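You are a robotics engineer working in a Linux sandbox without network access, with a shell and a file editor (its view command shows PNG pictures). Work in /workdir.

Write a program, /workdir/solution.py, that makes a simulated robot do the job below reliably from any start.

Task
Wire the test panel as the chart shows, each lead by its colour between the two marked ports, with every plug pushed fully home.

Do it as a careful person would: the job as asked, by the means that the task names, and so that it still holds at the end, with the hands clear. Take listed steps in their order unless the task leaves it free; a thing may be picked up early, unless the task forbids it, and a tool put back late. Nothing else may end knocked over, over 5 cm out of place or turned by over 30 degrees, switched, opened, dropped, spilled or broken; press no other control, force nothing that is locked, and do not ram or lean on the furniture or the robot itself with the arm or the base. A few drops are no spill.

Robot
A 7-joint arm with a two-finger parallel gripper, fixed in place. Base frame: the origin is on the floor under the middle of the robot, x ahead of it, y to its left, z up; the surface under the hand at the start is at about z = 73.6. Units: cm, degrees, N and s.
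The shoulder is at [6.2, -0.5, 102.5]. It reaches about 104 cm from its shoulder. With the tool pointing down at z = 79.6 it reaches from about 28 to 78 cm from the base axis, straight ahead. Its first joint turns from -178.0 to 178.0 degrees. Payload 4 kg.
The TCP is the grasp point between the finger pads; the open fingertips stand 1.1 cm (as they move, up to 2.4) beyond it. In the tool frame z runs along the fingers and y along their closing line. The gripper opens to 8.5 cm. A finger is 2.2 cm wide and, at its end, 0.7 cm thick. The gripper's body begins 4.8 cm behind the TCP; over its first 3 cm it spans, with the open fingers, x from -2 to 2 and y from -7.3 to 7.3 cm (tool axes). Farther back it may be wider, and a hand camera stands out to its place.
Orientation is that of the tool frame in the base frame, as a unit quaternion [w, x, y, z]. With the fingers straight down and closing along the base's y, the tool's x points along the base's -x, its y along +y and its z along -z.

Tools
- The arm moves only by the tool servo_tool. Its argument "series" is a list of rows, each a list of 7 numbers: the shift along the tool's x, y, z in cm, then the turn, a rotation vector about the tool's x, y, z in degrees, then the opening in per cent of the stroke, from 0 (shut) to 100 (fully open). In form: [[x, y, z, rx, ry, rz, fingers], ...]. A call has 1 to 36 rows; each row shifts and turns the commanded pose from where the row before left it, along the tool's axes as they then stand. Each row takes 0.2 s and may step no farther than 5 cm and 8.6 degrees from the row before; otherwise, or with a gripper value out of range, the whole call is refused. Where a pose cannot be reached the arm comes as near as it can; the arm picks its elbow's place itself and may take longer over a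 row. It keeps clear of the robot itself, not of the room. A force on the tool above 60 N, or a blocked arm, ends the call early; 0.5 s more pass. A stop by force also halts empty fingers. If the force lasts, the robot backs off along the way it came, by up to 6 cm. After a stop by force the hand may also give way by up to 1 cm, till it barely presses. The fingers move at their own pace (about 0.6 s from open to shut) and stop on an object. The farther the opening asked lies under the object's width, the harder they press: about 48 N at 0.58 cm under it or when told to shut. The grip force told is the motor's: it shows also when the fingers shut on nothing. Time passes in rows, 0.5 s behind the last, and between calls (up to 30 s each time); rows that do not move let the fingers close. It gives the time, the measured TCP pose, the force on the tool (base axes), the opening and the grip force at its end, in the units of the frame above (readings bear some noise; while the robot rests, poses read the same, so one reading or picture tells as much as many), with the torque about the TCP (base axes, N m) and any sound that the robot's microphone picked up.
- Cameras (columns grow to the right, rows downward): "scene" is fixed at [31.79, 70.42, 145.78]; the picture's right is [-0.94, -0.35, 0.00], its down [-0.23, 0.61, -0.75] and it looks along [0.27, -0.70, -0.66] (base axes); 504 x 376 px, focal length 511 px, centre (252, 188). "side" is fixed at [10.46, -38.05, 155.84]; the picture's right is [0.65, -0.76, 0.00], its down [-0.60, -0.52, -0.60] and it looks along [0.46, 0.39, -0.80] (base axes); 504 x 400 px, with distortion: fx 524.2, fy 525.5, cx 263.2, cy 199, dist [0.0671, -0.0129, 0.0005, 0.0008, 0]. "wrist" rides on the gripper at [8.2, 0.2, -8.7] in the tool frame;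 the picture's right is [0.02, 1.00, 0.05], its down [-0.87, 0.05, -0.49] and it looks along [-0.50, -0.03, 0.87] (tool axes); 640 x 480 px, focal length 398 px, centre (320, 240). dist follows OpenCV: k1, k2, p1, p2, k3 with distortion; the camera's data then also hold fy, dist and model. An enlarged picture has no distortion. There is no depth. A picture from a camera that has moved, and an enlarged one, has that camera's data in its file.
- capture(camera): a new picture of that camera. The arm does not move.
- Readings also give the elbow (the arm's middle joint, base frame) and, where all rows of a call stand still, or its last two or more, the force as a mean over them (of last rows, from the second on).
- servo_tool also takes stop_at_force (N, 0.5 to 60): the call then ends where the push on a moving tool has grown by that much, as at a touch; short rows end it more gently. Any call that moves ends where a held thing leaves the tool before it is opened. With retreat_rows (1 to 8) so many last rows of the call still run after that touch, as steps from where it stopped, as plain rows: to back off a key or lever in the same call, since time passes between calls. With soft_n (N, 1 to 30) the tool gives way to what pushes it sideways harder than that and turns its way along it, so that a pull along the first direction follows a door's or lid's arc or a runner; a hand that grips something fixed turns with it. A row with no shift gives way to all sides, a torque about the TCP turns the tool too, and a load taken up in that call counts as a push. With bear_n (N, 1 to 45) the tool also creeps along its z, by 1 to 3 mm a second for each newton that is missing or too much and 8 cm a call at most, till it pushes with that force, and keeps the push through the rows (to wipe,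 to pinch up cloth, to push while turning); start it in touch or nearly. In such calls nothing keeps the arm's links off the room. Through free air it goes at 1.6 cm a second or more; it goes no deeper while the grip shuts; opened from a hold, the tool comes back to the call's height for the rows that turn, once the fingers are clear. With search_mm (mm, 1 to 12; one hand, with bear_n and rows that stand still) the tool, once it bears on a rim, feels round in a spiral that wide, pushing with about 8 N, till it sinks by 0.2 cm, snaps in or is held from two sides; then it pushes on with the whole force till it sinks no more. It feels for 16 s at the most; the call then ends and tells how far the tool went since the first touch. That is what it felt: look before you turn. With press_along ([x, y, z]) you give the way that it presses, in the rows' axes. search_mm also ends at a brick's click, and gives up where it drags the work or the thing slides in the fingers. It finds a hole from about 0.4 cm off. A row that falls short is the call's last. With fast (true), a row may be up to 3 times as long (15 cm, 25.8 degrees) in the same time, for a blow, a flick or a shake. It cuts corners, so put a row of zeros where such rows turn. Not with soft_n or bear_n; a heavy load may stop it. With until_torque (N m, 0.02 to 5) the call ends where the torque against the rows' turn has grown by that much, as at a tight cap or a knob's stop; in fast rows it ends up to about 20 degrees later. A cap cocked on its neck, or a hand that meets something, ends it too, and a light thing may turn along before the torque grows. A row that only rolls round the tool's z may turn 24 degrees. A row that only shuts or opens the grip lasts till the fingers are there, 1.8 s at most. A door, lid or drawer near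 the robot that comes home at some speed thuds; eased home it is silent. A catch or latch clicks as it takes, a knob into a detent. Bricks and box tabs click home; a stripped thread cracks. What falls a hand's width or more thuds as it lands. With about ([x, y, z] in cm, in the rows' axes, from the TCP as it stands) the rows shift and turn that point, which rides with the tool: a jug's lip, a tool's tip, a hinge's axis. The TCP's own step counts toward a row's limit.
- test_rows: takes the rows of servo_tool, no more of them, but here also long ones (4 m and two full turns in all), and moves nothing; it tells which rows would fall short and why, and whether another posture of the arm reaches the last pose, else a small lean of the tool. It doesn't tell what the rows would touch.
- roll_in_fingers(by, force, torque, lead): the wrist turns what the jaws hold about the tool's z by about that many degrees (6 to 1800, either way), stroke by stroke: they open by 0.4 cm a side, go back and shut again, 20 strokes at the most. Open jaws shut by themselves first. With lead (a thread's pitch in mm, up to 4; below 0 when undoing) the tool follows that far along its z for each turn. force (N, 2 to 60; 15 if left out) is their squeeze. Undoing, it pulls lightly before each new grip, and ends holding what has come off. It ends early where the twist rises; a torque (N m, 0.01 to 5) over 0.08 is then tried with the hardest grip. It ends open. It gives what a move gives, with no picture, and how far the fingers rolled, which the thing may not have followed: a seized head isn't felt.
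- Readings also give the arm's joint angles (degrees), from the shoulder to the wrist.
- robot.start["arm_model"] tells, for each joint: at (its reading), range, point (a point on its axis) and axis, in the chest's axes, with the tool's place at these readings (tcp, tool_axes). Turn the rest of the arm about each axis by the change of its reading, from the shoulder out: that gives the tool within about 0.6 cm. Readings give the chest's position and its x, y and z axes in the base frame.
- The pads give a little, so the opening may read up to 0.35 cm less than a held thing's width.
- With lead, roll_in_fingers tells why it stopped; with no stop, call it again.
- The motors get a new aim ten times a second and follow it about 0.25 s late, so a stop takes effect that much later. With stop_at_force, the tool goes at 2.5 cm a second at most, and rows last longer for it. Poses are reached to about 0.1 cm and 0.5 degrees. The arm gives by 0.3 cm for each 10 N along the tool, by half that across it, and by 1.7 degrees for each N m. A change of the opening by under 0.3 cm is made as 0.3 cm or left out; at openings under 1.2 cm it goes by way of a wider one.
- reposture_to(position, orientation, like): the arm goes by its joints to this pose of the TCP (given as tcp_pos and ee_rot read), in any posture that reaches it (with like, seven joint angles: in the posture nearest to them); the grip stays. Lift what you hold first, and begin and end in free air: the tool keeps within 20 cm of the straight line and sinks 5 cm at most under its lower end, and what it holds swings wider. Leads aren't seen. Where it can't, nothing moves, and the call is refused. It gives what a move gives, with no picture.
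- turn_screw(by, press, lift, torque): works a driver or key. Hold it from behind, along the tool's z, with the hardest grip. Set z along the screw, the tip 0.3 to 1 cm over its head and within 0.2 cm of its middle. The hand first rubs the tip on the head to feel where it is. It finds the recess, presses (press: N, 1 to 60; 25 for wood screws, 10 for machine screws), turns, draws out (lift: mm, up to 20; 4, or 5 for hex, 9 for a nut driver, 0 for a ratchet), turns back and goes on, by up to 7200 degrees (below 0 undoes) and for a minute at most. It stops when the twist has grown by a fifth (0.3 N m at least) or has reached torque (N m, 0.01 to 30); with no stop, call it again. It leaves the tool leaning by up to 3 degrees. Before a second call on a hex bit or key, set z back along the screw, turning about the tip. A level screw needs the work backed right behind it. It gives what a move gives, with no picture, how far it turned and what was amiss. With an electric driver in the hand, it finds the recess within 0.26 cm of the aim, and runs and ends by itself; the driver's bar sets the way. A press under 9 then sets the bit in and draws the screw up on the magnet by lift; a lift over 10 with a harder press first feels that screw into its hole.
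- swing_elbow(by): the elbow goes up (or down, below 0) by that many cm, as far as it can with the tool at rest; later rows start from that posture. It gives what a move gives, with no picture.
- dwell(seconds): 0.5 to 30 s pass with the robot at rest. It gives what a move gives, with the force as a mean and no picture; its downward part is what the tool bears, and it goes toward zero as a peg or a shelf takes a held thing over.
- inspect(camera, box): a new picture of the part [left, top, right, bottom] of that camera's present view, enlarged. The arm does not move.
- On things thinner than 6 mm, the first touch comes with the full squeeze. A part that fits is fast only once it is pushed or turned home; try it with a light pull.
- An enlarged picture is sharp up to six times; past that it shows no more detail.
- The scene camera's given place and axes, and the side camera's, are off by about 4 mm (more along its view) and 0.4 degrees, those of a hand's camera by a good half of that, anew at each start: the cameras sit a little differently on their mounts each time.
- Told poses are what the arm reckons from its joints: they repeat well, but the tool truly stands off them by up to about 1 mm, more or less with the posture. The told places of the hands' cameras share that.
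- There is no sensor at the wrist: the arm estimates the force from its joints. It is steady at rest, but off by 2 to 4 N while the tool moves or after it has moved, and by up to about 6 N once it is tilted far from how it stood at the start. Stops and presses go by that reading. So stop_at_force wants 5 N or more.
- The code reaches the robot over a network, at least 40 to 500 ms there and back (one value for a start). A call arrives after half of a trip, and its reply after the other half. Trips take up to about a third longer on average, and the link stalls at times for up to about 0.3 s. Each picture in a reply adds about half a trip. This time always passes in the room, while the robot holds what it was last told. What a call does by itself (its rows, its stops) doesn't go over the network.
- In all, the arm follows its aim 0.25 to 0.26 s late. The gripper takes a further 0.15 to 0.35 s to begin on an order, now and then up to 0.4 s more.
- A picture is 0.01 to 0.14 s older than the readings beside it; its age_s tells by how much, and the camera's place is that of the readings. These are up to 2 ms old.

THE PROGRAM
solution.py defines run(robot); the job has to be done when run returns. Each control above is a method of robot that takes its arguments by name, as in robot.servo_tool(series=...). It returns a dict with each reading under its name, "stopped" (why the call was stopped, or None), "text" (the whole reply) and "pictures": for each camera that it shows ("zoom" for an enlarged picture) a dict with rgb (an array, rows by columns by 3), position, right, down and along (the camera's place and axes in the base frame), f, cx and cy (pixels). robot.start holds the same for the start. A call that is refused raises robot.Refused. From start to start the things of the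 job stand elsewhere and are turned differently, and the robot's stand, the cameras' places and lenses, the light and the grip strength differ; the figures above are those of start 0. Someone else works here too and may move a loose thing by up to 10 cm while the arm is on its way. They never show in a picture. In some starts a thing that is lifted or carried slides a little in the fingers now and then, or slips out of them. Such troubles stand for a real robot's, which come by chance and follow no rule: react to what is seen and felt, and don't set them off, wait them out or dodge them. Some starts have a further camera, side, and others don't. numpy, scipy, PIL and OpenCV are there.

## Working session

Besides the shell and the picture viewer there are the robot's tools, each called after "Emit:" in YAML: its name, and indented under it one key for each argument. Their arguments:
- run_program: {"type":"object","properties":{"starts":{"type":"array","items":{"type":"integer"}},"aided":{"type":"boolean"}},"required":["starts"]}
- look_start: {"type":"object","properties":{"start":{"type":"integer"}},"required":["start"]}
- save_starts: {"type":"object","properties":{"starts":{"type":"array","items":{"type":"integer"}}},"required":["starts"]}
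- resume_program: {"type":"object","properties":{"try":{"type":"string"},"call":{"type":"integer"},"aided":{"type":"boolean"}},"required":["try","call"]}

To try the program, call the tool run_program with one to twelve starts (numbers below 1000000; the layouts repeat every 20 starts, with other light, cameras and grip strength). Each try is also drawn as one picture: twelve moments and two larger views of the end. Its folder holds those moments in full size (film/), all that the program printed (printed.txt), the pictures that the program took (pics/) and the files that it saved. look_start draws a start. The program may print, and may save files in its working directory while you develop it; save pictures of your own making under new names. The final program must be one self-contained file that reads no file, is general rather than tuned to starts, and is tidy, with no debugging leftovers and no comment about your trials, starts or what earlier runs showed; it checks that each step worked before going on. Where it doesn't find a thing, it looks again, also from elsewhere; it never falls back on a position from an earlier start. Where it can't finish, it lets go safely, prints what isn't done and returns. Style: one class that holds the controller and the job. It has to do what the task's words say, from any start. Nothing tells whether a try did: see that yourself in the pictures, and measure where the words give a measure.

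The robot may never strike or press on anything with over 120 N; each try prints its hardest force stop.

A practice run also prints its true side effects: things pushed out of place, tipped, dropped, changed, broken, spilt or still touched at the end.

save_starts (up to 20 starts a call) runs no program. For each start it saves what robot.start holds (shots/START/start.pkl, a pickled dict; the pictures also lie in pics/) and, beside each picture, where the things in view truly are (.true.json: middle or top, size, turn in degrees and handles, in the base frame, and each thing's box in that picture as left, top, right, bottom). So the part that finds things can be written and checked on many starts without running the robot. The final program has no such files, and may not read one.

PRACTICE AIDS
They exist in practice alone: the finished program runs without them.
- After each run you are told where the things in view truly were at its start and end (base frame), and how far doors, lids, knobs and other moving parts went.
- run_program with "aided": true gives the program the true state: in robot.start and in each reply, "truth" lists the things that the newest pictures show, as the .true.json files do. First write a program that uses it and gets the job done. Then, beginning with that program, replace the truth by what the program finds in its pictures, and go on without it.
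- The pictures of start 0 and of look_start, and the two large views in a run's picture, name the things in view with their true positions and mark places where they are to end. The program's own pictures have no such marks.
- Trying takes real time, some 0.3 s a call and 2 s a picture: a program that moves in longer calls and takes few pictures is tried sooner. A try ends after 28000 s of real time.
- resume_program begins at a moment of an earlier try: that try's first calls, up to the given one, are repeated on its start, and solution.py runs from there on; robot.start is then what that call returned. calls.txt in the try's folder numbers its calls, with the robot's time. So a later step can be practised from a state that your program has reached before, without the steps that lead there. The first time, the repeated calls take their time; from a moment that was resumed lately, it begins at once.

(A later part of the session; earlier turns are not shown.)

Emit:
run_program:
  starts: [45,46,41,60,63,67,68,72,73,74,77,79]
  aided: false

```text
start 45: the program ran to its end; ended at 2145 s after 789 calls; force stops 0; side effects: none; picture: runs/015_start45/film.png
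truly, at the start (base frame, cm): black patch lead middle [45.5, -16.2, 73.5]; black patch plug middle [44.5, -4.6, 73.8], turned -172.0 degrees; black patch plug middle [51.6, -1.8, 73.8], turned 166.0 degrees; white patch lead middle [49.8, -21.7, 73.5]; white patch plug middle [51.6, -11.7, 73.8], turned 154.0 degrees; white patch plug middle [54.6, -13.9, 73.8], turned 155.0 degrees; red patch lead middle [53.2, 3.1, 73.6]; red patch plug middle [46.6, 7.7, 73.8], turned -140.0 degrees; red patch plug middle [44.0, 6.7, 73.8], turned -121.0 degrees; blue patch lead middle [34.4, -9.9, 73.5]; blue patch plug middle [32.6, 1.3, 73.8], turned -155.0 degrees; blue patch plug middle [39.1, 4.2, 73.8], turned 127.0 degrees; test panel middle [72.1, 7.8, 77.6], turned -99.0 degrees
truly, at the end (base frame, cm): black patch lead middle [60.5, 24.2, 74.5]; black patch plug middle [73.7, 32.9, 77.3], turned 79.0 degrees; black patch plug middle [70.4, 9.2, 77.3], turned 78.0 degrees; white patch lead middle [65.0, 21.9, 75.3]; white patch plug middle [71.4, 14.0, 77.3], turned 82.0 degrees; white patch plug middle [72.7, 23.5, 77.3], turned 82.0 degrees; red patch lead middle [63.0, -6.3, 75.7]; red patch plug middle [68.1, -10.0, 77.3], turned -97.0 degrees; red patch plug middle [69.4, -0.5, 77.3], turned 82.0 degrees; blue patch lead middle [60.3, -9.6, 75.0]; blue patch plug middle [66.3, -19.3, 77.2], turned 69.0 degrees; blue patch plug middle [70.1, 4.3, 77.3], turned 81.0 degrees; test panel middle [77.6, 5.8, 77.6], turned -98.0 degrees

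start 46: the program ran to its end; ended at 813 s after 301 calls; force stops 0; side effects: none; picture: runs/015_start46/film.png
truly, at the start (base frame, cm): black patch lead middle [51.1, -15.3, 74.7]; black patch plug middle [55.1, -2.1, 74.9], turned 152.0 degrees; black patch plug middle [58.7, -3.9, 74.9], turned 153.0 degrees; white patch lead middle [45.7, -14.9, 74.8]; white patch plug middle [41.9, -5.5, 74.9], turned -175.0 degrees; white patch plug middle [49.4, -5.5, 74.9], turned 180.0 degrees; red patch lead middle [52.6, 2.4, 75.2]; red patch plug middle [42.8, 3.6, 74.9], turned -122.0 degrees; red patch plug middle [44.5, 5.7, 74.9], turned -101.0 degrees; blue patch lead middle [33.6, -25.1, 74.6]; blue patch plug middle [30.3, -12.4, 74.9], turned -179.0 degrees; blue patch plug middle [32.1, -10.7, 74.9], turned -160.0 degrees
truly, at the end (base frame, cm): black patch lead middle [60.6, 20.2, 76.6]; black patch plug middle [70.8, 29.2, 78.3], turned -103.0 degrees; black patch plug middle [65.8, 6.7, 78.3], turned 76.0 degrees; white patch lead middle [59.3, 16.8, 76.4]; white patch plug middle [69.0, 20.2, 78.3], turned 77.0 degrees; white patch plug middle [67.0, 11.2, 78.3], turned 77.0 degrees; red patch lead middle [55.9, -6.9, 76.4]; red patch plug middle [62.0, -11.5, 78.3], turned 78.0 degrees; red patch plug middle [64.0, -2.5, 78.3], turned 77.0 degrees; blue patch lead middle [50.4, -8.7, 75.7]; blue patch plug middle [65.0, 2.1, 78.3], turned 77.0 degrees; blue patch plug middle [60.0, -20.4, 78.3], turned 77.0 degrees; test panel middle [72.4, 2.8, 78.6], turned -102.0 degrees

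start 41: the program ran to its end; ended at 1040 s after 447 calls; force stops 0; side effects: none; picture: runs/015_start41/film.png
truly, at the start (base frame, cm): black patch lead middle [50.5, 14.7, 75.3]; black patch plug middle [45.4, 27.3, 75.5], turned -168.0 degrees; black patch plug middle [49.7, 28.4, 75.7], turned -159.0 degrees; white patch lead middle [61.8, 6.9, 75.2]; white patch plug middle [55.4, 14.0, 75.5], turned -150.0 degrees; white patch plug middle [59.0, 15.9, 75.6], turned -157.0 degrees; red patch lead middle [48.0, 26.2, 75.2]; red patch plug middle [41.3, 28.4, 75.5], turned -133.0 degrees; red patch plug middle [39.8, 31.3, 75.5], turned 50.0 degrees; blue patch lead middle [41.2, 1.3, 75.2]; blue patch plug middle [31.9, 9.7, 75.5], turned -151.0 degrees; blue patch plug middle [32.0, 13.1, 75.5], turned -136.0 degrees; test panel middle [64.9, 39.9, 79.0], turned -79.0 degrees
truly, at the end (base frame, cm): black patch lead middle [46.6, 48.9, 76.1]; black patch plug middle [59.5, 40.8, 78.7], turned 101.0 degrees; black patch plug middle [54.3, 61.9, 78.7], turned 104.0 degrees; white patch lead middle [49.9, 48.8, 76.8]; white patch plug middle [58.7, 45.1, 78.7], turned 103.0 degrees; white patch plug middle [56.6, 53.6, 78.7], turned 104.0 degrees; red patch lead middle [56.5, 25.6, 77.2]; red patch plug middle [61.9, 32.2, 78.7], turned 98.0 degrees; red patch plug middle [64.0, 23.8, 78.7], turned 104.0 degrees; blue patch lead middle [57.7, 19.9, 76.2]; blue patch plug middle [66.0, 15.4, 78.7], turned 105.0 degrees; blue patch plug middle [60.8, 36.5, 78.7], turned 104.0 degrees; test panel middle [66.7, 40.3, 79.0], turned -76.0 degrees

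start 60: the program ran to its end; ended at 910 s after 329 calls; force stops 0; side effects: none; picture: runs/015_start60/film.png
truly, at the start (base frame, cm): black patch lead middle [57.7, -7.4, 74.1]; black patch plug middle [51.9, 4.7, 74.3], turned 7.0 degrees; black patch plug middle [58.7, 4.3, 74.3], turned -21.0 degrees; white patch lead middle [54.4, -16.1, 74.1]; white patch plug middle [52.8, -6.1, 74.3], turned -165.0 degrees; white patch plug middle [61.4, -8.8, 74.3], turned 147.0 degrees; red patch lead middle [55.4, 14.8, 74.2]; red patch plug middle [46.6, 20.1, 74.3], turned -134.0 degrees; red patch plug middle [49.4, 20.9, 74.3], turned -122.0 degrees; blue patch lead middle [38.2, -9.6, 73.9]; blue patch plug middle [36.1, 6.1, 74.3], turned 171.0 degrees; blue patch plug middle [45.9, 1.9, 74.3], turned 174.0 degrees; test panel middle [74.6, 11.2, 78.1], turned -96.0 degrees
truly, at the end (base frame, cm): black patch lead middle [58.6, 26.3, 75.3]; black patch plug middle [67.6, 14.4, 77.8], turned -95.0 degrees; black patch plug middle [70.0, 37.9, 77.8], turned 78.0 degrees; white patch lead middle [60.8, 24.5, 75.5]; white patch plug middle [68.3, 19.1, 77.8], turned 83.0 degrees; white patch plug middle [69.3, 28.6, 77.8], turned 84.0 degrees; red patch lead middle [58.6, 0.9, 76.1]; red patch plug middle [65.8, -4.7, 77.8], turned -95.0 degrees; red patch plug middle [66.8, 4.7, 77.8], turned 84.0 degrees; blue patch lead middle [56.5, -5.7, 76.3]; blue patch plug middle [64.9, -14.1, 77.8], turned 85.0 degrees; blue patch plug middle [67.3, 9.5, 77.8], turned 84.0 degrees; test panel middle [74.7, 11.2, 78.1], turned -96.0 degrees

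start 63: the program ran to its end; ended at 825 s after 302 calls; force stops 0; side effects: none; picture: runs/015_start63/film.png
truly, at the start (base frame, cm): black patch lead middle [60.7, 10.2, 75.2]; black patch plug middle [53.4, 21.8, 75.6], turned -157.0 degrees; black patch plug middle [57.1, 23.4, 75.6], turned -157.0 degrees; white patch lead middle [56.7, 6.6, 76.1]; white patch plug middle [51.2, 15.6, 75.6], turned 171.0 degrees; white patch plug middle [62.7, 15.3, 75.6], turned 169.0 degrees; red patch lead middle [48.2, 30.0, 75.8]; red patch plug middle [41.0, 21.9, 75.6], turned -64.0 degrees; red patch plug middle [39.9, 30.2, 75.6], turned -35.0 degrees; blue patch lead middle [38.4, 3.8, 75.4]; blue patch plug middle [34.3, 17.1, 75.6], turned -163.0 degrees; blue patch plug middle [39.6, 16.8, 75.7], turned 172.0 degrees
truly, at the end (base frame, cm): black patch lead middle [51.2, 46.5, 76.9]; black patch plug middle [57.5, 59.7, 78.8], turned 99.0 degrees; black patch plug middle [61.7, 37.9, 78.9], turned 101.0 degrees; white patch lead middle [53.0, 43.3, 77.9]; white patch plug middle [61.1, 42.3, 78.8], turned 100.0 degrees; white patch plug middle [59.4, 51.1, 78.8], turned 101.0 degrees; red patch lead middle [59.3, 21.7, 76.8]; red patch plug middle [63.6, 29.0, 78.9], turned 101.0 degrees; red patch plug middle [65.3, 20.3, 78.9], turned 102.0 degrees; blue patch lead middle [60.8, 16.3, 77.6]; blue patch plug middle [67.0, 11.6, 78.9], turned 101.0 degrees; blue patch plug middle [62.8, 33.5, 78.8], turned 101.0 degrees; test panel middle [69.0, 37.0, 79.1], turned -79.0 degrees

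start 67: the program ran to its end; ended at 893 s after 316 calls; force stops 0; side effects: none; picture: runs/015_start67/film.png
truly, at the start (base frame, cm): black patch lead middle [53.4, -7.6, 73.8]; black patch plug middle [48.4, 7.9, 74.1], turned -165.0 degrees; black patch plug middle [54.8, 3.4, 74.1], turned -156.0 degrees; white patch lead middle [63.4, -11.5, 74.2]; white patch plug middle [64.0, -6.7, 74.1], turned 137.0 degrees; white patch plug middle [68.6, -0.4, 74.1], turned 161.0 degrees; red patch lead middle [52.6, 25.3, 74.2]; red patch plug middle [47.3, 16.9, 74.1], turned -52.0 degrees; red patch plug middle [44.8, 20.2, 74.1], turned -53.0 degrees; blue patch lead middle [45.8, -8.3, 73.8]; blue patch plug middle [39.4, 4.1, 74.1], turned 140.0 degrees; blue patch plug middle [43.6, 1.4, 74.1], turned -107.0 degrees; test panel middle [75.1, 20.9, 78.0], turned -82.0 degrees
truly, at the end (base frame, cm): black patch lead middle [53.8, 32.8, 75.0]; black patch plug middle [64.1, 46.1, 77.7], turned 97.0 degrees; black patch plug middle [67.4, 22.3, 77.7], turned 96.0 degrees; white patch lead middle [58.8, 30.2, 76.2]; white patch plug middle [67.0, 27.2, 77.7], turned 97.0 degrees; white patch plug middle [65.6, 36.7, 77.7], turned 98.0 degrees; red patch lead middle [65.9, 5.4, 76.2]; red patch plug middle [69.0, 12.7, 77.7], turned 98.0 degrees; red patch plug middle [70.3, 3.1, 77.7], turned 98.0 degrees; blue patch lead middle [63.8, 2.1, 76.3]; blue patch plug middle [68.3, 17.5, 77.7], turned 95.0 degrees; blue patch plug middle [71.7, -6.3, 77.7], turned 97.0 degrees; test panel middle [75.2, 20.9, 78.0], turned -82.0 degrees

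start 68: the program ran to its end; ended at 849 s after 354 calls; force stops 0; side effects: none; picture: runs/015_start68/film.png
truly, at the start (base frame, cm): black patch lead middle [56.6, -35.4, 73.5]; black patch plug middle [50.2, -22.8, 73.7], turned -43.0 degrees; black patch plug middle [62.1, -23.6, 73.7], turned -135.0 degrees; white patch lead middle [57.9, -15.1, 73.5]; white patch plug middle [53.0, -6.6, 73.7], turned -166.0 degrees; white patch plug middle [57.1, -5.6, 73.7], turned -167.0 degrees; red patch lead middle [59.9, 4.0, 73.4]; red patch plug middle [50.4, 2.7, 73.7], turned -94.0 degrees; red patch plug middle [50.7, 4.2, 73.7], turned -88.0 degrees; blue patch lead middle [41.7, -24.5, 73.4]; blue patch plug middle [43.2, -13.7, 73.7], turned -180.0 degrees; blue patch plug middle [43.2, -9.2, 73.7], turned -166.0 degrees; test panel middle [80.4, 1.0, 77.5], turned -101.0 degrees
truly, at the end (base frame, cm): black patch lead middle [65.0, 17.3, 74.9]; black patch plug middle [73.6, 4.7, 77.2], turned -92.0 degrees; black patch plug middle [78.0, 27.8, 77.2], turned 79.0 degrees; white patch lead middle [66.8, 14.2, 75.3]; white patch plug middle [76.4, 18.6, 77.2], turned 79.0 degrees; white patch plug middle [74.7, 9.3, 77.2], turned 79.0 degrees; red patch lead middle [67.0, -10.4, 75.4]; red patch plug middle [72.0, -4.7, 77.2], turned 79.0 degrees; red patch plug middle [70.3, -14.0, 77.2], turned 80.0 degrees; blue patch lead middle [63.0, -11.8, 75.5]; blue patch plug middle [68.5, -23.1, 77.2], turned 79.0 degrees; blue patch plug middle [72.9, 0.0, 77.2], turned 78.0 degrees; test panel middle [80.4, 1.0, 77.5], turned -101.0 degrees

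start 72: the program ran to its end; ended at 855 s after 324 calls; force stops 0; side effects: none; picture: runs/015_start72/film.png
truly, at the start (base frame, cm): black patch lead middle [49.1, 8.1, 74.7]; black patch plug middle [44.7, 21.3, 75.0], turned -171.0 degrees; black patch plug middle [48.7, 21.9, 75.0], turned -171.0 degrees; white patch lead middle [53.3, 7.9, 75.0]; white patch plug middle [52.4, 17.9, 75.0], turned 180.0 degrees; white patch plug middle [55.9, 16.8, 75.1], turned 178.0 degrees; red patch lead middle [47.9, 31.5, 75.3]; red patch plug middle [39.7, 24.4, 75.0], turned -32.0 degrees; red patch plug middle [43.6, 29.6, 75.0], turned -3.0 degrees; blue patch lead middle [38.1, -6.0, 74.7]; blue patch plug middle [34.2, 9.3, 75.0], turned 164.0 degrees; blue patch plug middle [36.1, 4.7, 75.0], turned -148.0 degrees; test panel middle [67.2, 31.9, 79.0], turned -84.0 degrees
truly, at the end (base frame, cm): black patch lead middle [46.1, 44.6, 75.9]; black patch plug middle [56.8, 58.0, 78.6], turned 95.0 degrees; black patch plug middle [59.3, 33.6, 78.6], turned 93.0 degrees; white patch lead middle [50.5, 43.0, 76.9]; white patch plug middle [59.1, 38.6, 78.7], turned 95.0 degrees; white patch plug middle [58.1, 48.3, 78.7], turned 96.0 degrees; red patch lead middle [55.4, 17.9, 76.9]; red patch plug middle [60.6, 23.8, 78.7], turned 95.0 degrees; red patch plug middle [61.6, 14.0, 78.7], turned 99.0 degrees; blue patch lead middle [49.2, 14.1, 75.9]; blue patch plug middle [60.1, 28.7, 78.7], turned 94.0 degrees; blue patch plug middle [62.6, 4.3, 78.7], turned 95.0 degrees; test panel middle [67.2, 31.9, 79.0], turned -84.0 degrees

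start 73: the program ran to its end; ended at 1548 s after 802 calls; force stops 0; side effects: none; picture: runs/015_start73/film.png
truly, at the start (base frame, cm): black patch lead middle [42.7, -2.2, 74.4]; black patch plug middle [37.0, 10.3, 74.7], turned -165.0 degrees; black patch plug middle [40.9, 11.3, 74.7], turned -165.0 degrees; white patch lead middle [62.2, -4.3, 74.5]; white patch plug middle [57.1, 1.0, 74.7], turned -165.0 degrees; white patch plug middle [64.5, 7.5, 74.8], turned 169.0 degrees; red patch lead middle [51.5, 25.7, 75.2]; red patch plug middle [45.4, 20.4, 74.7], turned 180.0 degrees; red patch plug middle [43.1, 23.4, 74.7], turned -66.0 degrees; blue patch lead middle [51.6, -7.8, 74.5]; blue patch plug middle [36.3, -2.2, 74.7], turned -119.0 degrees; blue patch plug middle [47.9, 4.4, 74.7], turned -99.0 degrees
truly, at the end (base frame, cm): black patch lead middle [46.0, 30.7, 74.9]; black patch plug middle [50.7, 43.5, 74.7], turned -82.0 degrees; black patch plug middle [62.8, 30.9, 77.8], turned -77.0 degrees; white patch lead middle [46.4, 33.4, 74.7]; white patch plug middle [54.7, 33.8, 74.9], turned 104.0 degrees; white patch plug middle [54.0, 28.6, 74.7], turned 82.0 degrees; red patch lead middle [53.3, 23.0, 74.8]; red patch plug middle [53.6, 18.2, 74.7], turned 60.0 degrees; red patch plug middle [50.3, 25.5, 74.7], turned 158.0 degrees; blue patch lead middle [47.5, -1.0, 74.4]; blue patch plug middle [31.5, -2.0, 74.7], turned -93.0 degrees; blue patch plug middle [49.6, 13.9, 74.7], turned -47.0 degrees; test panel middle [69.7, 30.0, 78.1], turned -79.0 degrees

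start 74: the program ran to its end; ended at 836 s after 353 calls; force stops 0; side effects: none; picture: runs/015_start74/film.png
truly, at the start (base frame, cm): black patch lead middle [48.5, 4.1, 75.2]; black patch plug middle [46.4, 15.1, 75.5], turned -39.0 degrees; black patch plug middle [42.0, 16.0, 75.5], turned -160.0 degrees; white patch lead middle [56.2, 7.5, 75.6]; white patch plug middle [58.7, 16.9, 75.5], turned 154.0 degrees; white patch plug middle [62.3, 15.1, 75.5], turned 154.0 degrees; red patch lead middle [51.5, 23.4, 75.2]; red patch plug middle [42.2, 26.4, 75.5], turned -124.0 degrees; red patch plug middle [44.4, 29.8, 75.5], turned -125.0 degrees; blue patch lead middle [40.5, -2.9, 75.3]; blue patch plug middle [36.4, 5.4, 75.5], turned -59.0 degrees; blue patch plug middle [35.0, 11.0, 75.6], turned -48.0 degrees
truly, at the end (base frame, cm): black patch lead middle [59.3, 47.3, 77.9]; black patch plug middle [65.6, 30.0, 79.1], turned -83.0 degrees; black patch plug middle [64.0, 54.4, 79.1], turned 94.0 degrees; white patch lead middle [57.3, 39.7, 77.2]; white patch plug middle [65.5, 35.0, 79.1], turned 93.0 degrees; white patch plug middle [64.9, 44.7, 79.1], turned 94.0 degrees; red patch lead middle [60.0, 13.4, 77.6]; red patch plug middle [66.6, 20.2, 79.1], turned 94.0 degrees; red patch plug middle [67.3, 10.4, 79.2], turned 94.0 degrees; blue patch lead middle [62.4, 7.7, 76.3]; blue patch plug middle [67.9, 0.8, 79.1], turned -82.0 degrees; blue patch plug middle [66.2, 25.1, 79.1], turned -11.0 degrees; test panel middle [73.5, 28.1, 79.5], turned -86.0 degrees

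start 77: the program ran to its end; ended at 1021 s after 437 calls; force stops 0; side effects: none; picture: runs/015_start77/film.png
truly, at the start (base frame, cm): black patch lead middle [56.3, -1.0, 73.6]; black patch plug middle [53.7, 12.5, 73.9], turned -179.0 degrees; black patch plug middle [57.7, 12.6, 73.9], turned -179.0 degrees; white patch lead middle [49.4, -12.0, 73.9]; white patch plug middle [52.7, -2.7, 73.9], turned 148.0 degrees; white patch plug middle [55.5, -5.3, 73.9], turned 147.0 degrees; red patch lead middle [55.1, 16.8, 73.8]; red patch plug middle [46.8, 18.7, 74.0], turned -114.0 degrees; red patch plug middle [45.6, 17.2, 73.9], turned -96.0 degrees; blue patch lead middle [43.6, -4.5, 73.6]; blue patch plug middle [40.6, 6.5, 73.9], turned -127.0 degrees; blue patch plug middle [40.9, 9.6, 73.9], turned -164.0 degrees
truly, at the end (base frame, cm): black patch lead middle [58.5, 35.6, 74.5]; black patch plug middle [71.8, 45.4, 77.1], turned 83.0 degrees; black patch plug middle [69.1, 23.8, 77.1], turned 82.0 degrees; white patch lead middle [61.8, 33.2, 75.6]; white patch plug middle [69.9, 28.1, 77.1], turned 82.0 degrees; white patch plug middle [70.9, 36.8, 77.1], turned 82.0 degrees; red patch lead middle [59.4, 10.9, 76.0]; red patch plug middle [68.3, 15.0, 77.1], turned 83.0 degrees; red patch plug middle [67.2, 6.3, 77.1], turned -97.0 degrees; blue patch lead middle [57.9, 6.7, 75.2]; blue patch plug middle [66.2, -2.3, 77.1], turned 80.0 degrees; blue patch plug middle [68.8, 19.4, 77.1], turned 84.0 degrees; test panel middle [75.7, 20.8, 77.4], turned -97.0 degrees

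start 79: the program ran to its end; ended at 1104 s after 469 calls; force stops 0; side effects: none; picture: runs/015_start79/film.png
truly, at the start (base frame, cm): black patch lead middle [53.3, -7.3, 73.6]; black patch plug middle [51.6, 6.3, 73.9], turned 177.0 degrees; black patch plug middle [55.6, 6.2, 73.9], turned 177.0 degrees; white patch lead middle [53.8, -19.5, 74.0]; white patch plug middle [49.7, -10.9, 73.9], turned -166.0 degrees; white patch plug middle [53.9, -10.1, 73.9], turned -170.0 degrees; red patch lead middle [54.0, 14.2, 73.6]; red patch plug middle [45.6, 13.7, 73.9], turned -108.0 degrees; red patch plug middle [44.4, 16.8, 74.0], turned -104.0 degrees; blue patch lead middle [38.3, -13.0, 73.6]; blue patch plug middle [34.7, -4.5, 73.9], turned -106.0 degrees; blue patch plug middle [33.0, -0.2, 73.9], turned -108.0 degrees
truly, at the end (base frame, cm): black patch lead middle [61.8, 23.6, 77.3]; black patch plug middle [64.9, 13.8, 77.0], turned -97.0 degrees; black patch plug middle [67.3, 35.2, 77.1], turned -96.0 degrees; white patch lead middle [58.3, 23.6, 75.4]; white patch plug middle [65.7, 18.1, 77.1], turned 83.0 degrees; white patch plug middle [66.6, 26.7, 77.1], turned 84.0 degrees; red patch lead middle [57.8, 0.2, 74.9]; red patch plug middle [64.3, 5.1, 77.1], turned 84.0 degrees; red patch plug middle [63.4, -3.5, 77.1], turned 84.0 degrees; blue patch lead middle [56.5, -3.2, 74.9]; blue patch plug middle [62.5, -12.0, 77.1], turned 84.0 degrees; blue patch plug middle [64.8, 9.4, 77.1], turned 83.0 degrees; test panel middle [71.5, 10.9, 77.4], turned -96.0 degrees
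```

```bash
cd /workdir && ls && ls runs | tail -20 && ./br2 runs/015_start73 runs/015_start45
```

```text
__pycache__
br
br2
dev
mk
mkx
pics
py
rd
runs
shots
solution.py
start0
v
014_start35
014_start36
014_start38
014_start39
014_start41
014_start45
014_start46
014_start51
015_start41
015_start45
015_start46
015_start60
015_start63
015_start67
015_start68
015_start72
015_start73
015_start74
015_start77
015_start79
##### runs/015_start73
 survey 39 0.014 chart8
r0 c20 v13: s7 ex-white NOPORT20 FAIL 1.2 None gap2=-0.04/0.23
r1 c52 v22: s7 ex-white NOPORT29 FAIL 1.2 None gap2=-0.04/0.22
r2 c84 v31: s7 ex-white NOPORT38 FAIL 1.2 None gap2=-0.04/0.21
r3 c116 v40: s7 ex-red NOPORT47 FAIL 1.2 None gap5=1.24/0.14
r4 c148 v49: s7 ex-red NOPORT56 FAIL 1.2 None gap5=1.24/0.14
r5 c180 v58: s7 ex-red NOPORT65 FAIL 1.2 None gap5=1.24/0.14
r6 c212 v67: s7 ex-white NOPORT74 FAIL 1.2 None gap2=-0.04/0.22
r7 c244 v76: s6 ex-red NOPORT83 FAIL 1.2 None gap5=1.24/0.13
r8 c276 v85: s6 ex-red NOPORT92 FAIL 1.2 None gap5=1.23/0.14
r9 c308 v94: s6 ex-black NOPORT101 FAIL 1.2 None gap3=0.80/0.12
ok3 r11 c376 v112: s3 ex-black NOPORT123 FAIL 1.2 None gap0=0.94/0.14
r12 c416 v125: s2 ex-black NOPORT130 FAIL 1.2 None gap0=0.27/0.14
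r13 c444 v132: s1 ex-black NOPORT136 FAIL 1.2 None gap0=0.55/0.12
r14 c470 v138: s2 ex-black NOPORT143 FAIL 1.15 None gap0=0.58/0.14
r15 c498 v145: s7 ex-red NOPORT152 FAIL 1.2 None gap5=1.23/0.14
r16 c530 v154: s7 ex-blue NOPORT161 FAIL 1.2 None gap4=0.51/0.05
r17 c562 v163: s6 ex-white NOPORT170 FAIL 1.2 None gap2=-0.04/0.22
r18 c594 v172: s7 ex-white NOPORT179 FAIL 1.15 None gap2=-0.05/0.22
r19 c626 v181: s6 ex-white NOPORT188 FAIL 1.2 None gap2=-0.04/0.22
r20 c658 v190: s7 ex-black NOPORT197 FAIL 1.2 None gap0=0.27/0.15
r21 c690 v199: s6 ex-white NOPORT206 FAIL 1.2 None gap2=-0.05/0.23
r22 c722 v208: s6 ex-blue shift [ -6. -12.] 3 G(0.5,0.2)
r23 c743 v215: s7 ex-blue shift [ -6. -12.] 10 G(0.6,-0.0)
r24 c767 v222: s6 ex-red NOPORT229 FAIL 1.2 None gap5=1.24/0.14
r25 c799 v231: END [3]Not done: no white plug is fully home inNot done: no blue plug is fully home in  real 2078.4567365646362
##### runs/015_start45
 survey 41 0.017 chart8
r0 c20 v13: s8 ex-black SLID17 [-0.1  0.   0.1  4.1] P(3 n6 max8 end0.4 snap) ok3
r1 c52 v19: s1 ex-black P(0 n7 max2 end0.7 NO) T! T(0.7,-0.0,-1.3) gap0=0.60/0.3
r2 c83 v24: s1 ex-black P(0 n4 max2 end0.6 NO) T! T(0.7,-0.0,-1.2) gap0=0.73/0.18
r3 c123 v35: s1 ex-black P(0 n5 max4 end0.6 NO) T! T(0.7,-0.0,-1.3) gap0=0.63/0.22
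r4 c164 v46: s1 ex-black shift [-11.   0.] 3
r5 c192 v55: s7 ex-white P(2 n8 max6 end0.6 NO) T! T(0.9,-0.1,-1.2) gap2=0.43/0.98 P(2 n6 max8) T(0.2,0.0,-0.3) ok2
r6 c244 v63: s1 ex-white shift [-6.  6.] 2
ok1 r8 c292 v71: s5 ex-red shift [-4. -7.] 9 G(0.4,0.0)
r9 c316 v78: s5 ex-red shift [-5.  0.] 2
ok5 r11 c376 v92: s2 ex-red shift [-2. -9.] 5 covered TUG
r12 c394 v95: s2 ex-red NOPORT98 FAIL 1.36 None T! T(-1.6,-0.7,0.2) gap6=1.22/0.05
r13 c418 v100: s1 ex-red shift [-4. -4.] 2
r14 c434 v103: s1 ex-red shift [-2.  9.] 2
r15 c450 v106: s4 ex-black P(0 n4 max2 end0.5 NO) T! T(0.8,-0.1,-1.2) gap0=0.29/0.25
r16 c484 v113: s4 ex-blue P(4 n8 max8 end0.4 snap) T! T(0.3,-0.0,0.2) ok4
r17 c525 v122: s1 ex-blue P(7 n7 max5 end0.5 NO) T! T(0.4,-0.1,1.3) gap7=0.44/1.0 P(7 n7 max6 end0.7 NO) T! T(0.3,-0.2,0.9) gap7=0.43/1.0 P(7 n6 max7 end0.5 NO) T! T(0.4,-0.2,1.0) gap7=0.46/1.0
r18 c589 v129: s2 ex-red G(0.9,0.2) P(6 n10 max8 end0.7 NO) T! T(0.4,-0.1,1.1) gap6=0.29/1.0 P(6 n7 max8 end0.5 NO) T! T(0.4,-0.3,1.2) gap6=0.31/1.0 P(6 n7 max8 end0.4 snap) T(0.1,-0.1,0.4) ok6
r19 c666 v140: s1 ex-black shift [-12.  -2.] 5
r20 c694 v149: s1 ex-black P(0 n6 max7) ok0 ok0 ok1 ok2 ok3 ok4 ok5 ok6 gap7=0.52/1.0 P(7 n7 max6 end0.7 NO) T! T(0.4,-0.2,1.2) gap7=0.49/1.0 P(7 n6 max6 end0.5 NO) T! T(0.3,-0.1,0.9) gap7=0.54/1.0 END [0, 1, 2, 3, 4, 5, 6, 7] real 3187.391356945038
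```

```bash
cd /workdir && wc -l dev/[a-z]_*.py && cat dev/a_head.py dev/b_arm.py
```

```text
  151 dev/a_head.py
  137 dev/b_arm.py
  252 dev/c_panel.py
  249 dev/e_plugs.py
  168 dev/f_grip.py
  331 dev/g_plugin.py
 1288 total
"""Wires the test panel: reads the chart, then plugs each lead into its two ports."""
import collections
import itertools

import cv2
import numpy as np
from scipy import ndimage
from scipy.optimize import least_squares
from scipy.spatial.transform import Rotation

UP = np.array([0.0, 0.0, 1.0])
TABLE_Z = 73.8  # only for the first looks; the survey of the panel measures it

# The panel at scale 1, in cm. Its frame: x into the front face, y to the left, z up from the table.
PORT_Y = np.array([25.0, 16.0, 6.9, 2.3, -2.3, -6.9, -16.0, -25.0])
PORT_Z = 4.0
BOXES = {"teal": (-10.0, 10.0, 8.5), "green": (-20.0, -12.0, 7.0), "orange": (-29.0, -21.0, 7.0)}
LABEL_Z = 6.05
FACE_CELL = 0.04
BOX_HUES = {"teal": (-0.86, 0.51), "green": (-0.36, -0.93), "orange": (0.55, -0.83)}

# A plug at scale 1, along its axis from the middle of its body towards the pin.
BODY_RADIUS = 0.65
BODY_HALF = 1.3
TAIL = -2.3
PIN_LENGTH = {"white": 1.4, "red": 1.4, "black": 0.95, "blue": 1.4}
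PIN_RADIUS = {"white": 0.17, "red": 0.17, "black": 0.27, "blue": 0.17}
COLOURS = tuple(PIN_LENGTH)
CONTRAST = {"white": (0.33, 0.34, 0.33), "black": (-0.33, -0.34, -0.33),
            "red": (0.7, -0.5, -0.2), "blue": (-0.6, -0.1, 0.7)}

# The arm, in cm.
HAND_LENGTH = 31.0
NEAR_REACH = 26.0
EASY_REACH = 69.0
FULL_REACH = 72.0
WIDE_OPEN = 8.5
SAFE_HEIGHT = 13.5

TUG = 10.0  # N: a cord that pulls harder than this is caught
TWIST_STEP = 5.0  # degrees for each row
HOME_GAP = 0.04  # cm: a plug that stands out farther is not home
MAX_ROUNDS = 50
MAX_SETBACKS = 12


def unit(v):
    return v / np.linalg.norm(v, axis=-1, keepdims=True)


def wrap(degrees):
    return (degrees + 180.0) % 360.0 - 180.0


def bearing(v):
    return float(np.degrees(np.arctan2(v[1], v[0])))


def turn(axes, degrees):
    return Rotation.from_euler(axes, degrees, degrees=True).as_matrix()


def tool_axes(attitude):
    """Tool axes for (heading, roll, pitch). At zero the fingers point down, with the camera behind."""
    heading, roll, pitch = attitude
    return turn("ZXY", [heading, roll, -pitch]) @ np.diag([-1.0, 1.0, -1.0])


def finger_reach(gap):
    """How far the fingertips stand beyond the TCP at that opening."""
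    return float(np.interp(gap, [0.0, 1.3, 2.8, 4.0, 6.0, 8.5], [2.43, 2.4, 2.31, 2.18, 1.83, 1.1]))


def plug_axis(pose):
    heading, rise = np.radians(pose[3:5])
    return np.array([np.cos(heading) * np.cos(rise), np.sin(heading) * np.cos(rise), np.sin(rise)])


def same_plug(pose, other):
    along, across, _ = np.abs((other[:3] - pose[:3]) @ turn("z", pose[3]))
    return along < 2.2 and across < 1.0


def project(view, points):
    """Pixels (centres at whole numbers) of points in the base frame."""
    local = (np.asarray(points) - view["eye"]) @ view["axes"]
    return local[..., :2] / np.maximum(local[..., 2:], 1e-3) * view["f"] + view["centre"]


def rays(view, pixels):
    flat = (np.asarray(pixels, float) - view["centre"]) / view["f"]
    return unit(np.concatenate([flat, np.ones_like(flat[..., :1])], -1) @ view["axes"].T)


def on_plane(view, pixels, point, normal):
    ray = rays(view, pixels)
    return view["eye"] + ray * (((point - view["eye"]) @ normal) / (ray @ normal))[..., None]


def sample(image, pixels, outside=0.0):
    """The image's values at an array of pixels of any shape."""
    flat = np.asarray(pixels, np.float32).reshape(-1, 2)
    count = len(flat)
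    flat = np.pad(flat, ((0, -count % 1024), (0, 0))).reshape(-1, 1024, 2)
    values = cv2.remap(image, flat, None, cv2.INTER_LINEAR, borderValue=(outside,) * 4)
    return values.reshape((-1,) + image.shape[2:])[:count].reshape(np.shape(pixels)[:-1] + image.shape[2:])


def ramp(x, low, high):
    return np.clip((x - low) / (high - low), 0.0, 1.0)


def disc(radius):
    return cv2.getStructuringElement(cv2.MORPH_ELLIPSE, (2 * round(radius) + 1,) * 2)


def log_colour(rgb, blur):
    """Logarithms of the colours, relative to the picture's prevailing colour."""
    logs = np.log(cv2.GaussianBlur(rgb.astype(np.float32), (0, 0), blur) + 8.0)
    return logs - np.median(logs[::4, ::4].reshape(-1, 3), axis=0)


def peaks(score, floor, spacing):
    """Indices of the local maxima above the floor, best first."""
    found = np.argwhere((score >= ndimage.maximum_filter(score, spacing)) & (score > floor))
    return found[np.argsort(-score[tuple(found.T)])]


class PanelWiring:
    """The arm's controller and the wiring job."""

    def __init__(self, robot):
        self.robot = robot
        self.snapped = False
        self.read(robot.start)
        self.opening = WIDE_OPEN
        self.mount_error = np.zeros(6)
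        self.origin = np.array([0.0, 0.0, TABLE_Z])
        self.heading = bearing(self.tcp)
        self.scale = 1.02
        self.lens = self.make_view(robot.start["pictures"]["wrist"])
        self.camera_place = (self.lens["eye"] - self.tcp) @ self.axes
        self.camera_axes = self.axes.T @ self.lens["axes"]
        self.shoulder = np.add(robot.start["chest position"], robot.start["arm_model"]["point"][0]) * [1, 1, 0]
        self.shoulder[2] = robot.start["chest position"][2]
        self.labels = {}
        self.wiring = []
        self.plugged = {}  # how far the plug stands out, for each port that has one
        self.failed_grips = []
        self.shifts = collections.Counter()
        self.setbacks = collections.Counter()

    # ------------------------------------------------------------------ the arm

    def read(self, reply):
        self.tcp = np.array(reply["tcp_pos"], float)
        self.axes = Rotation.from_quat(np.roll(reply["ee_rot"], -1)).as_matrix()
        self.force = np.array(reply["contact_force"], float)
        self.gap = reply["finger_gap"]
        self.joints = np.array(reply["joint angles"], float)
        self.stopped = reply["stopped"]
        self.snapped |= "snap" in str(reply.get("heard"))
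        angles = Rotation.from_matrix(self.axes @ np.diag([-1.0, 1.0, -1.0])).as_euler("ZXY", degrees=True)
        wound = bearing(self.tcp) + 1.1 * (self.joints[6] + 35.0)
        self.attitude = np.array([wound + wrap(angles[0] - wound), angles[1], -angles[2]])

    def servo(self, rows, **options):
        """Runs rows of shifts and turns; False if the robot stopped them."""
        series = [[*map(float, row), float(np.clip(self.opening / 0.085, 0, 100))] for row in rows]
        for first in range(0, len(series), 36):
            self.read(self.robot.servo_tool(series=series[first:first + 36], **options))
            if self.stopped:
                return False
        return True

    def rows_through(self, waypoints, step):
        rows, place, attitude = [], self.tcp, self.attitude
        for goal, goal_attitude in waypoints:
            shift, change = goal - place, np.asarray(goal_attitude, float) - attitude
            count = int(max(np.linalg.norm(shift) / step, np.abs(change).sum() / 8.0)) + 1
            for index in range(count):
                before, after = (tool_axes(attitude + change * (index + k) / count) for k in (0, 1))
                spin = Rotation.from_matrix(before.T @ after).as_rotvec(degrees=True)
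                rows.append([*(shift / count @ before), *spin])
            place, attitude = goal, attitude + change
        return rows

    def move(self, place, attitude=None, via=(), step=4.0, **options):
        goal = (np.asarray(place, float), self.attitude if attitude is None else attitude)
        return self.servo(self.rows_through([*via, goal], step), **options)

    def settle(self, place, attitude, within):
        """Takes out what a move has left over."""
        for _ in range(3):
            if np.abs(place - self.tcp).max() < within:
                break
            self.move(self.tcp + 0.8 * (place - self.tcp), attitude)

    def travel(self, place, attitude):
        """Moves the empty hand, first rising clear of the panel and the leads."""
        rise = self.origin[2] + SAFE_HEIGHT - self.tcp[2]
        if rise > 1.5:
            self.move(self.tcp + UP * rise)
        if not self.well_postured():
            print('POSTURE')  # DBG
            self.take_posture()
        return self.move(place, attitude)

    def reach(self, place, attitude):
        """The distance from the shoulder to the wrist for that pose."""
        return np.linalg.norm(place - HAND_LENGTH * tool_axes(attitude)[:, 2] - self.shoulder)

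    def wrist_heading(self, heading, place):
        """The heading, unwound into the range that the wrist can turn through at that place."""
        middle = bearing(place - self.shoulder) + 30.0
        return middle + wrap(heading - middle)

    def set_fingers(self, opening):
        self.opening = opening
        return self.servo(np.zeros((3, 6)))

    def take_posture(self):
        """Draws the hand back, with the elbow to the right and the wrist so that it can turn a plug either way."""
        azimuth = bearing(self.tcp)
        like = [azimuth - 30.0, 25.0, -45.0, 88.0, -160.0, -78.0, -25.0]
        for pitch, height in ((0, 30), (45, 40), (45, 40), (25, 36), (60, 48), (60, 48), (0, 38), (0, 30)):
            place = turn("z", azimuth) @ [48.0 + pitch / 4, 0.0, self.origin[2] + height]
            quaternion = np.roll(Rotation.from_matrix(tool_axes((azimuth, 0.0, pitch))).as_quat(), 1)
            try:
                self.read(self.robot.reposture_to(position=place.tolist(), orientation=quaternion.tolist(), like=like))
            except self.robot.Refused:
                print('REFUSED', pitch)  # DBG
                self.move(place, (self.attitude[0] + wrap(azimuth - self.attitude[0]), 0.0, pitch))
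            if self.well_postured():
                return

    def well_postured(self):
        return -85.0 < self.joints[2] < -10.0 and self.joints[4] < 0.0 and self.joints[5] < 0.0

    # ------------------------------------------------------------------ the cameras

    def make_view(self, picture, on_hand=True):
        view = {"rgb": np.asarray(picture["rgb"]), "f": picture["f"],
                "centre": np.array([picture["cx"], picture["cy"]]) - 0.5,
                "eye": np.array(picture["position"], float),
                "axes": np.column_stack([picture[key] for key in ("right", "down", "along")])}
        if on_hand:
            view.update(told=(view["eye"], view["axes"]), tcp=self.tcp, tool=self.axes, gap=self.gap)
            view = self.corrected(view, self.mount_error)
        return view

    @staticmethod
    def corrected(view, error):
        """The view with the hand camera shifted and turned on its bracket."""
        eye, axes = view["told"]
        twist = Rotation.from_rotvec(view["tool"] @ error[3:], degrees=True).as_matrix()
        return dict(view, eye=eye + view["tool"] @ error[:3], axes=twist @ axes)

    def look(self):
        return self.make_view(self.robot.capture(camera="wrist")["pictures"]["wrist"])

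    def viewpoint(self, target, attitude, distance):
        """A pose from which the camera sees the target a little off the fingers, leaning where it has to."""
        aim = self.camera_place + distance * self.camera_axes @ unit(np.array([0.0, -0.1, 1.0]))
        outward = np.radians(bearing(target - self.shoulder) - attitude[0])
        for lean in sorted(range(-30, 50, 2), key=abs):
            leant = np.add(attitude, [0.0, lean * np.sin(outward), lean * np.cos(outward)])
            place = target - tool_axes(leant) @ aim
            place[2] = max(place[2], self.origin[2] + SAFE_HEIGHT + 4.0 * abs(np.sin(np.radians(leant[1]))))
            if NEAR_REACH + 3.0 < self.reach(place, leant) < EASY_REACH:
                break
        return place, leant

    def look_at(self, target, attitude, distance):
        self.travel(*self.viewpoint(target, attitude, distance))
        return self.look()

    def enlarge(self, target, width):
        """An enlarged picture of what the hand camera sees round the target, that many cm wide."""
        view = dict(self.lens, eye=self.tcp + self.axes @ self.camera_place, axes=self.axes @ self.camera_axes)
        return self.zoom(project(view, target), width * view["f"] / np.linalg.norm(target - view["eye"]))

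    def zoom(self, pixel, width):
        size = np.array(self.lens["rgb"].shape[1::-1])
        half = 0.5 * size * np.clip(width / size[0], 0.2, 1.0)
        middle = np.clip(pixel, half, size - half)
        box = [int(round(edge)) for edge in (*(middle - half), *(middle + half))]
        return self.make_view(self.robot.inspect(camera="wrist", box=box)["pictures"]["zoom"])
```

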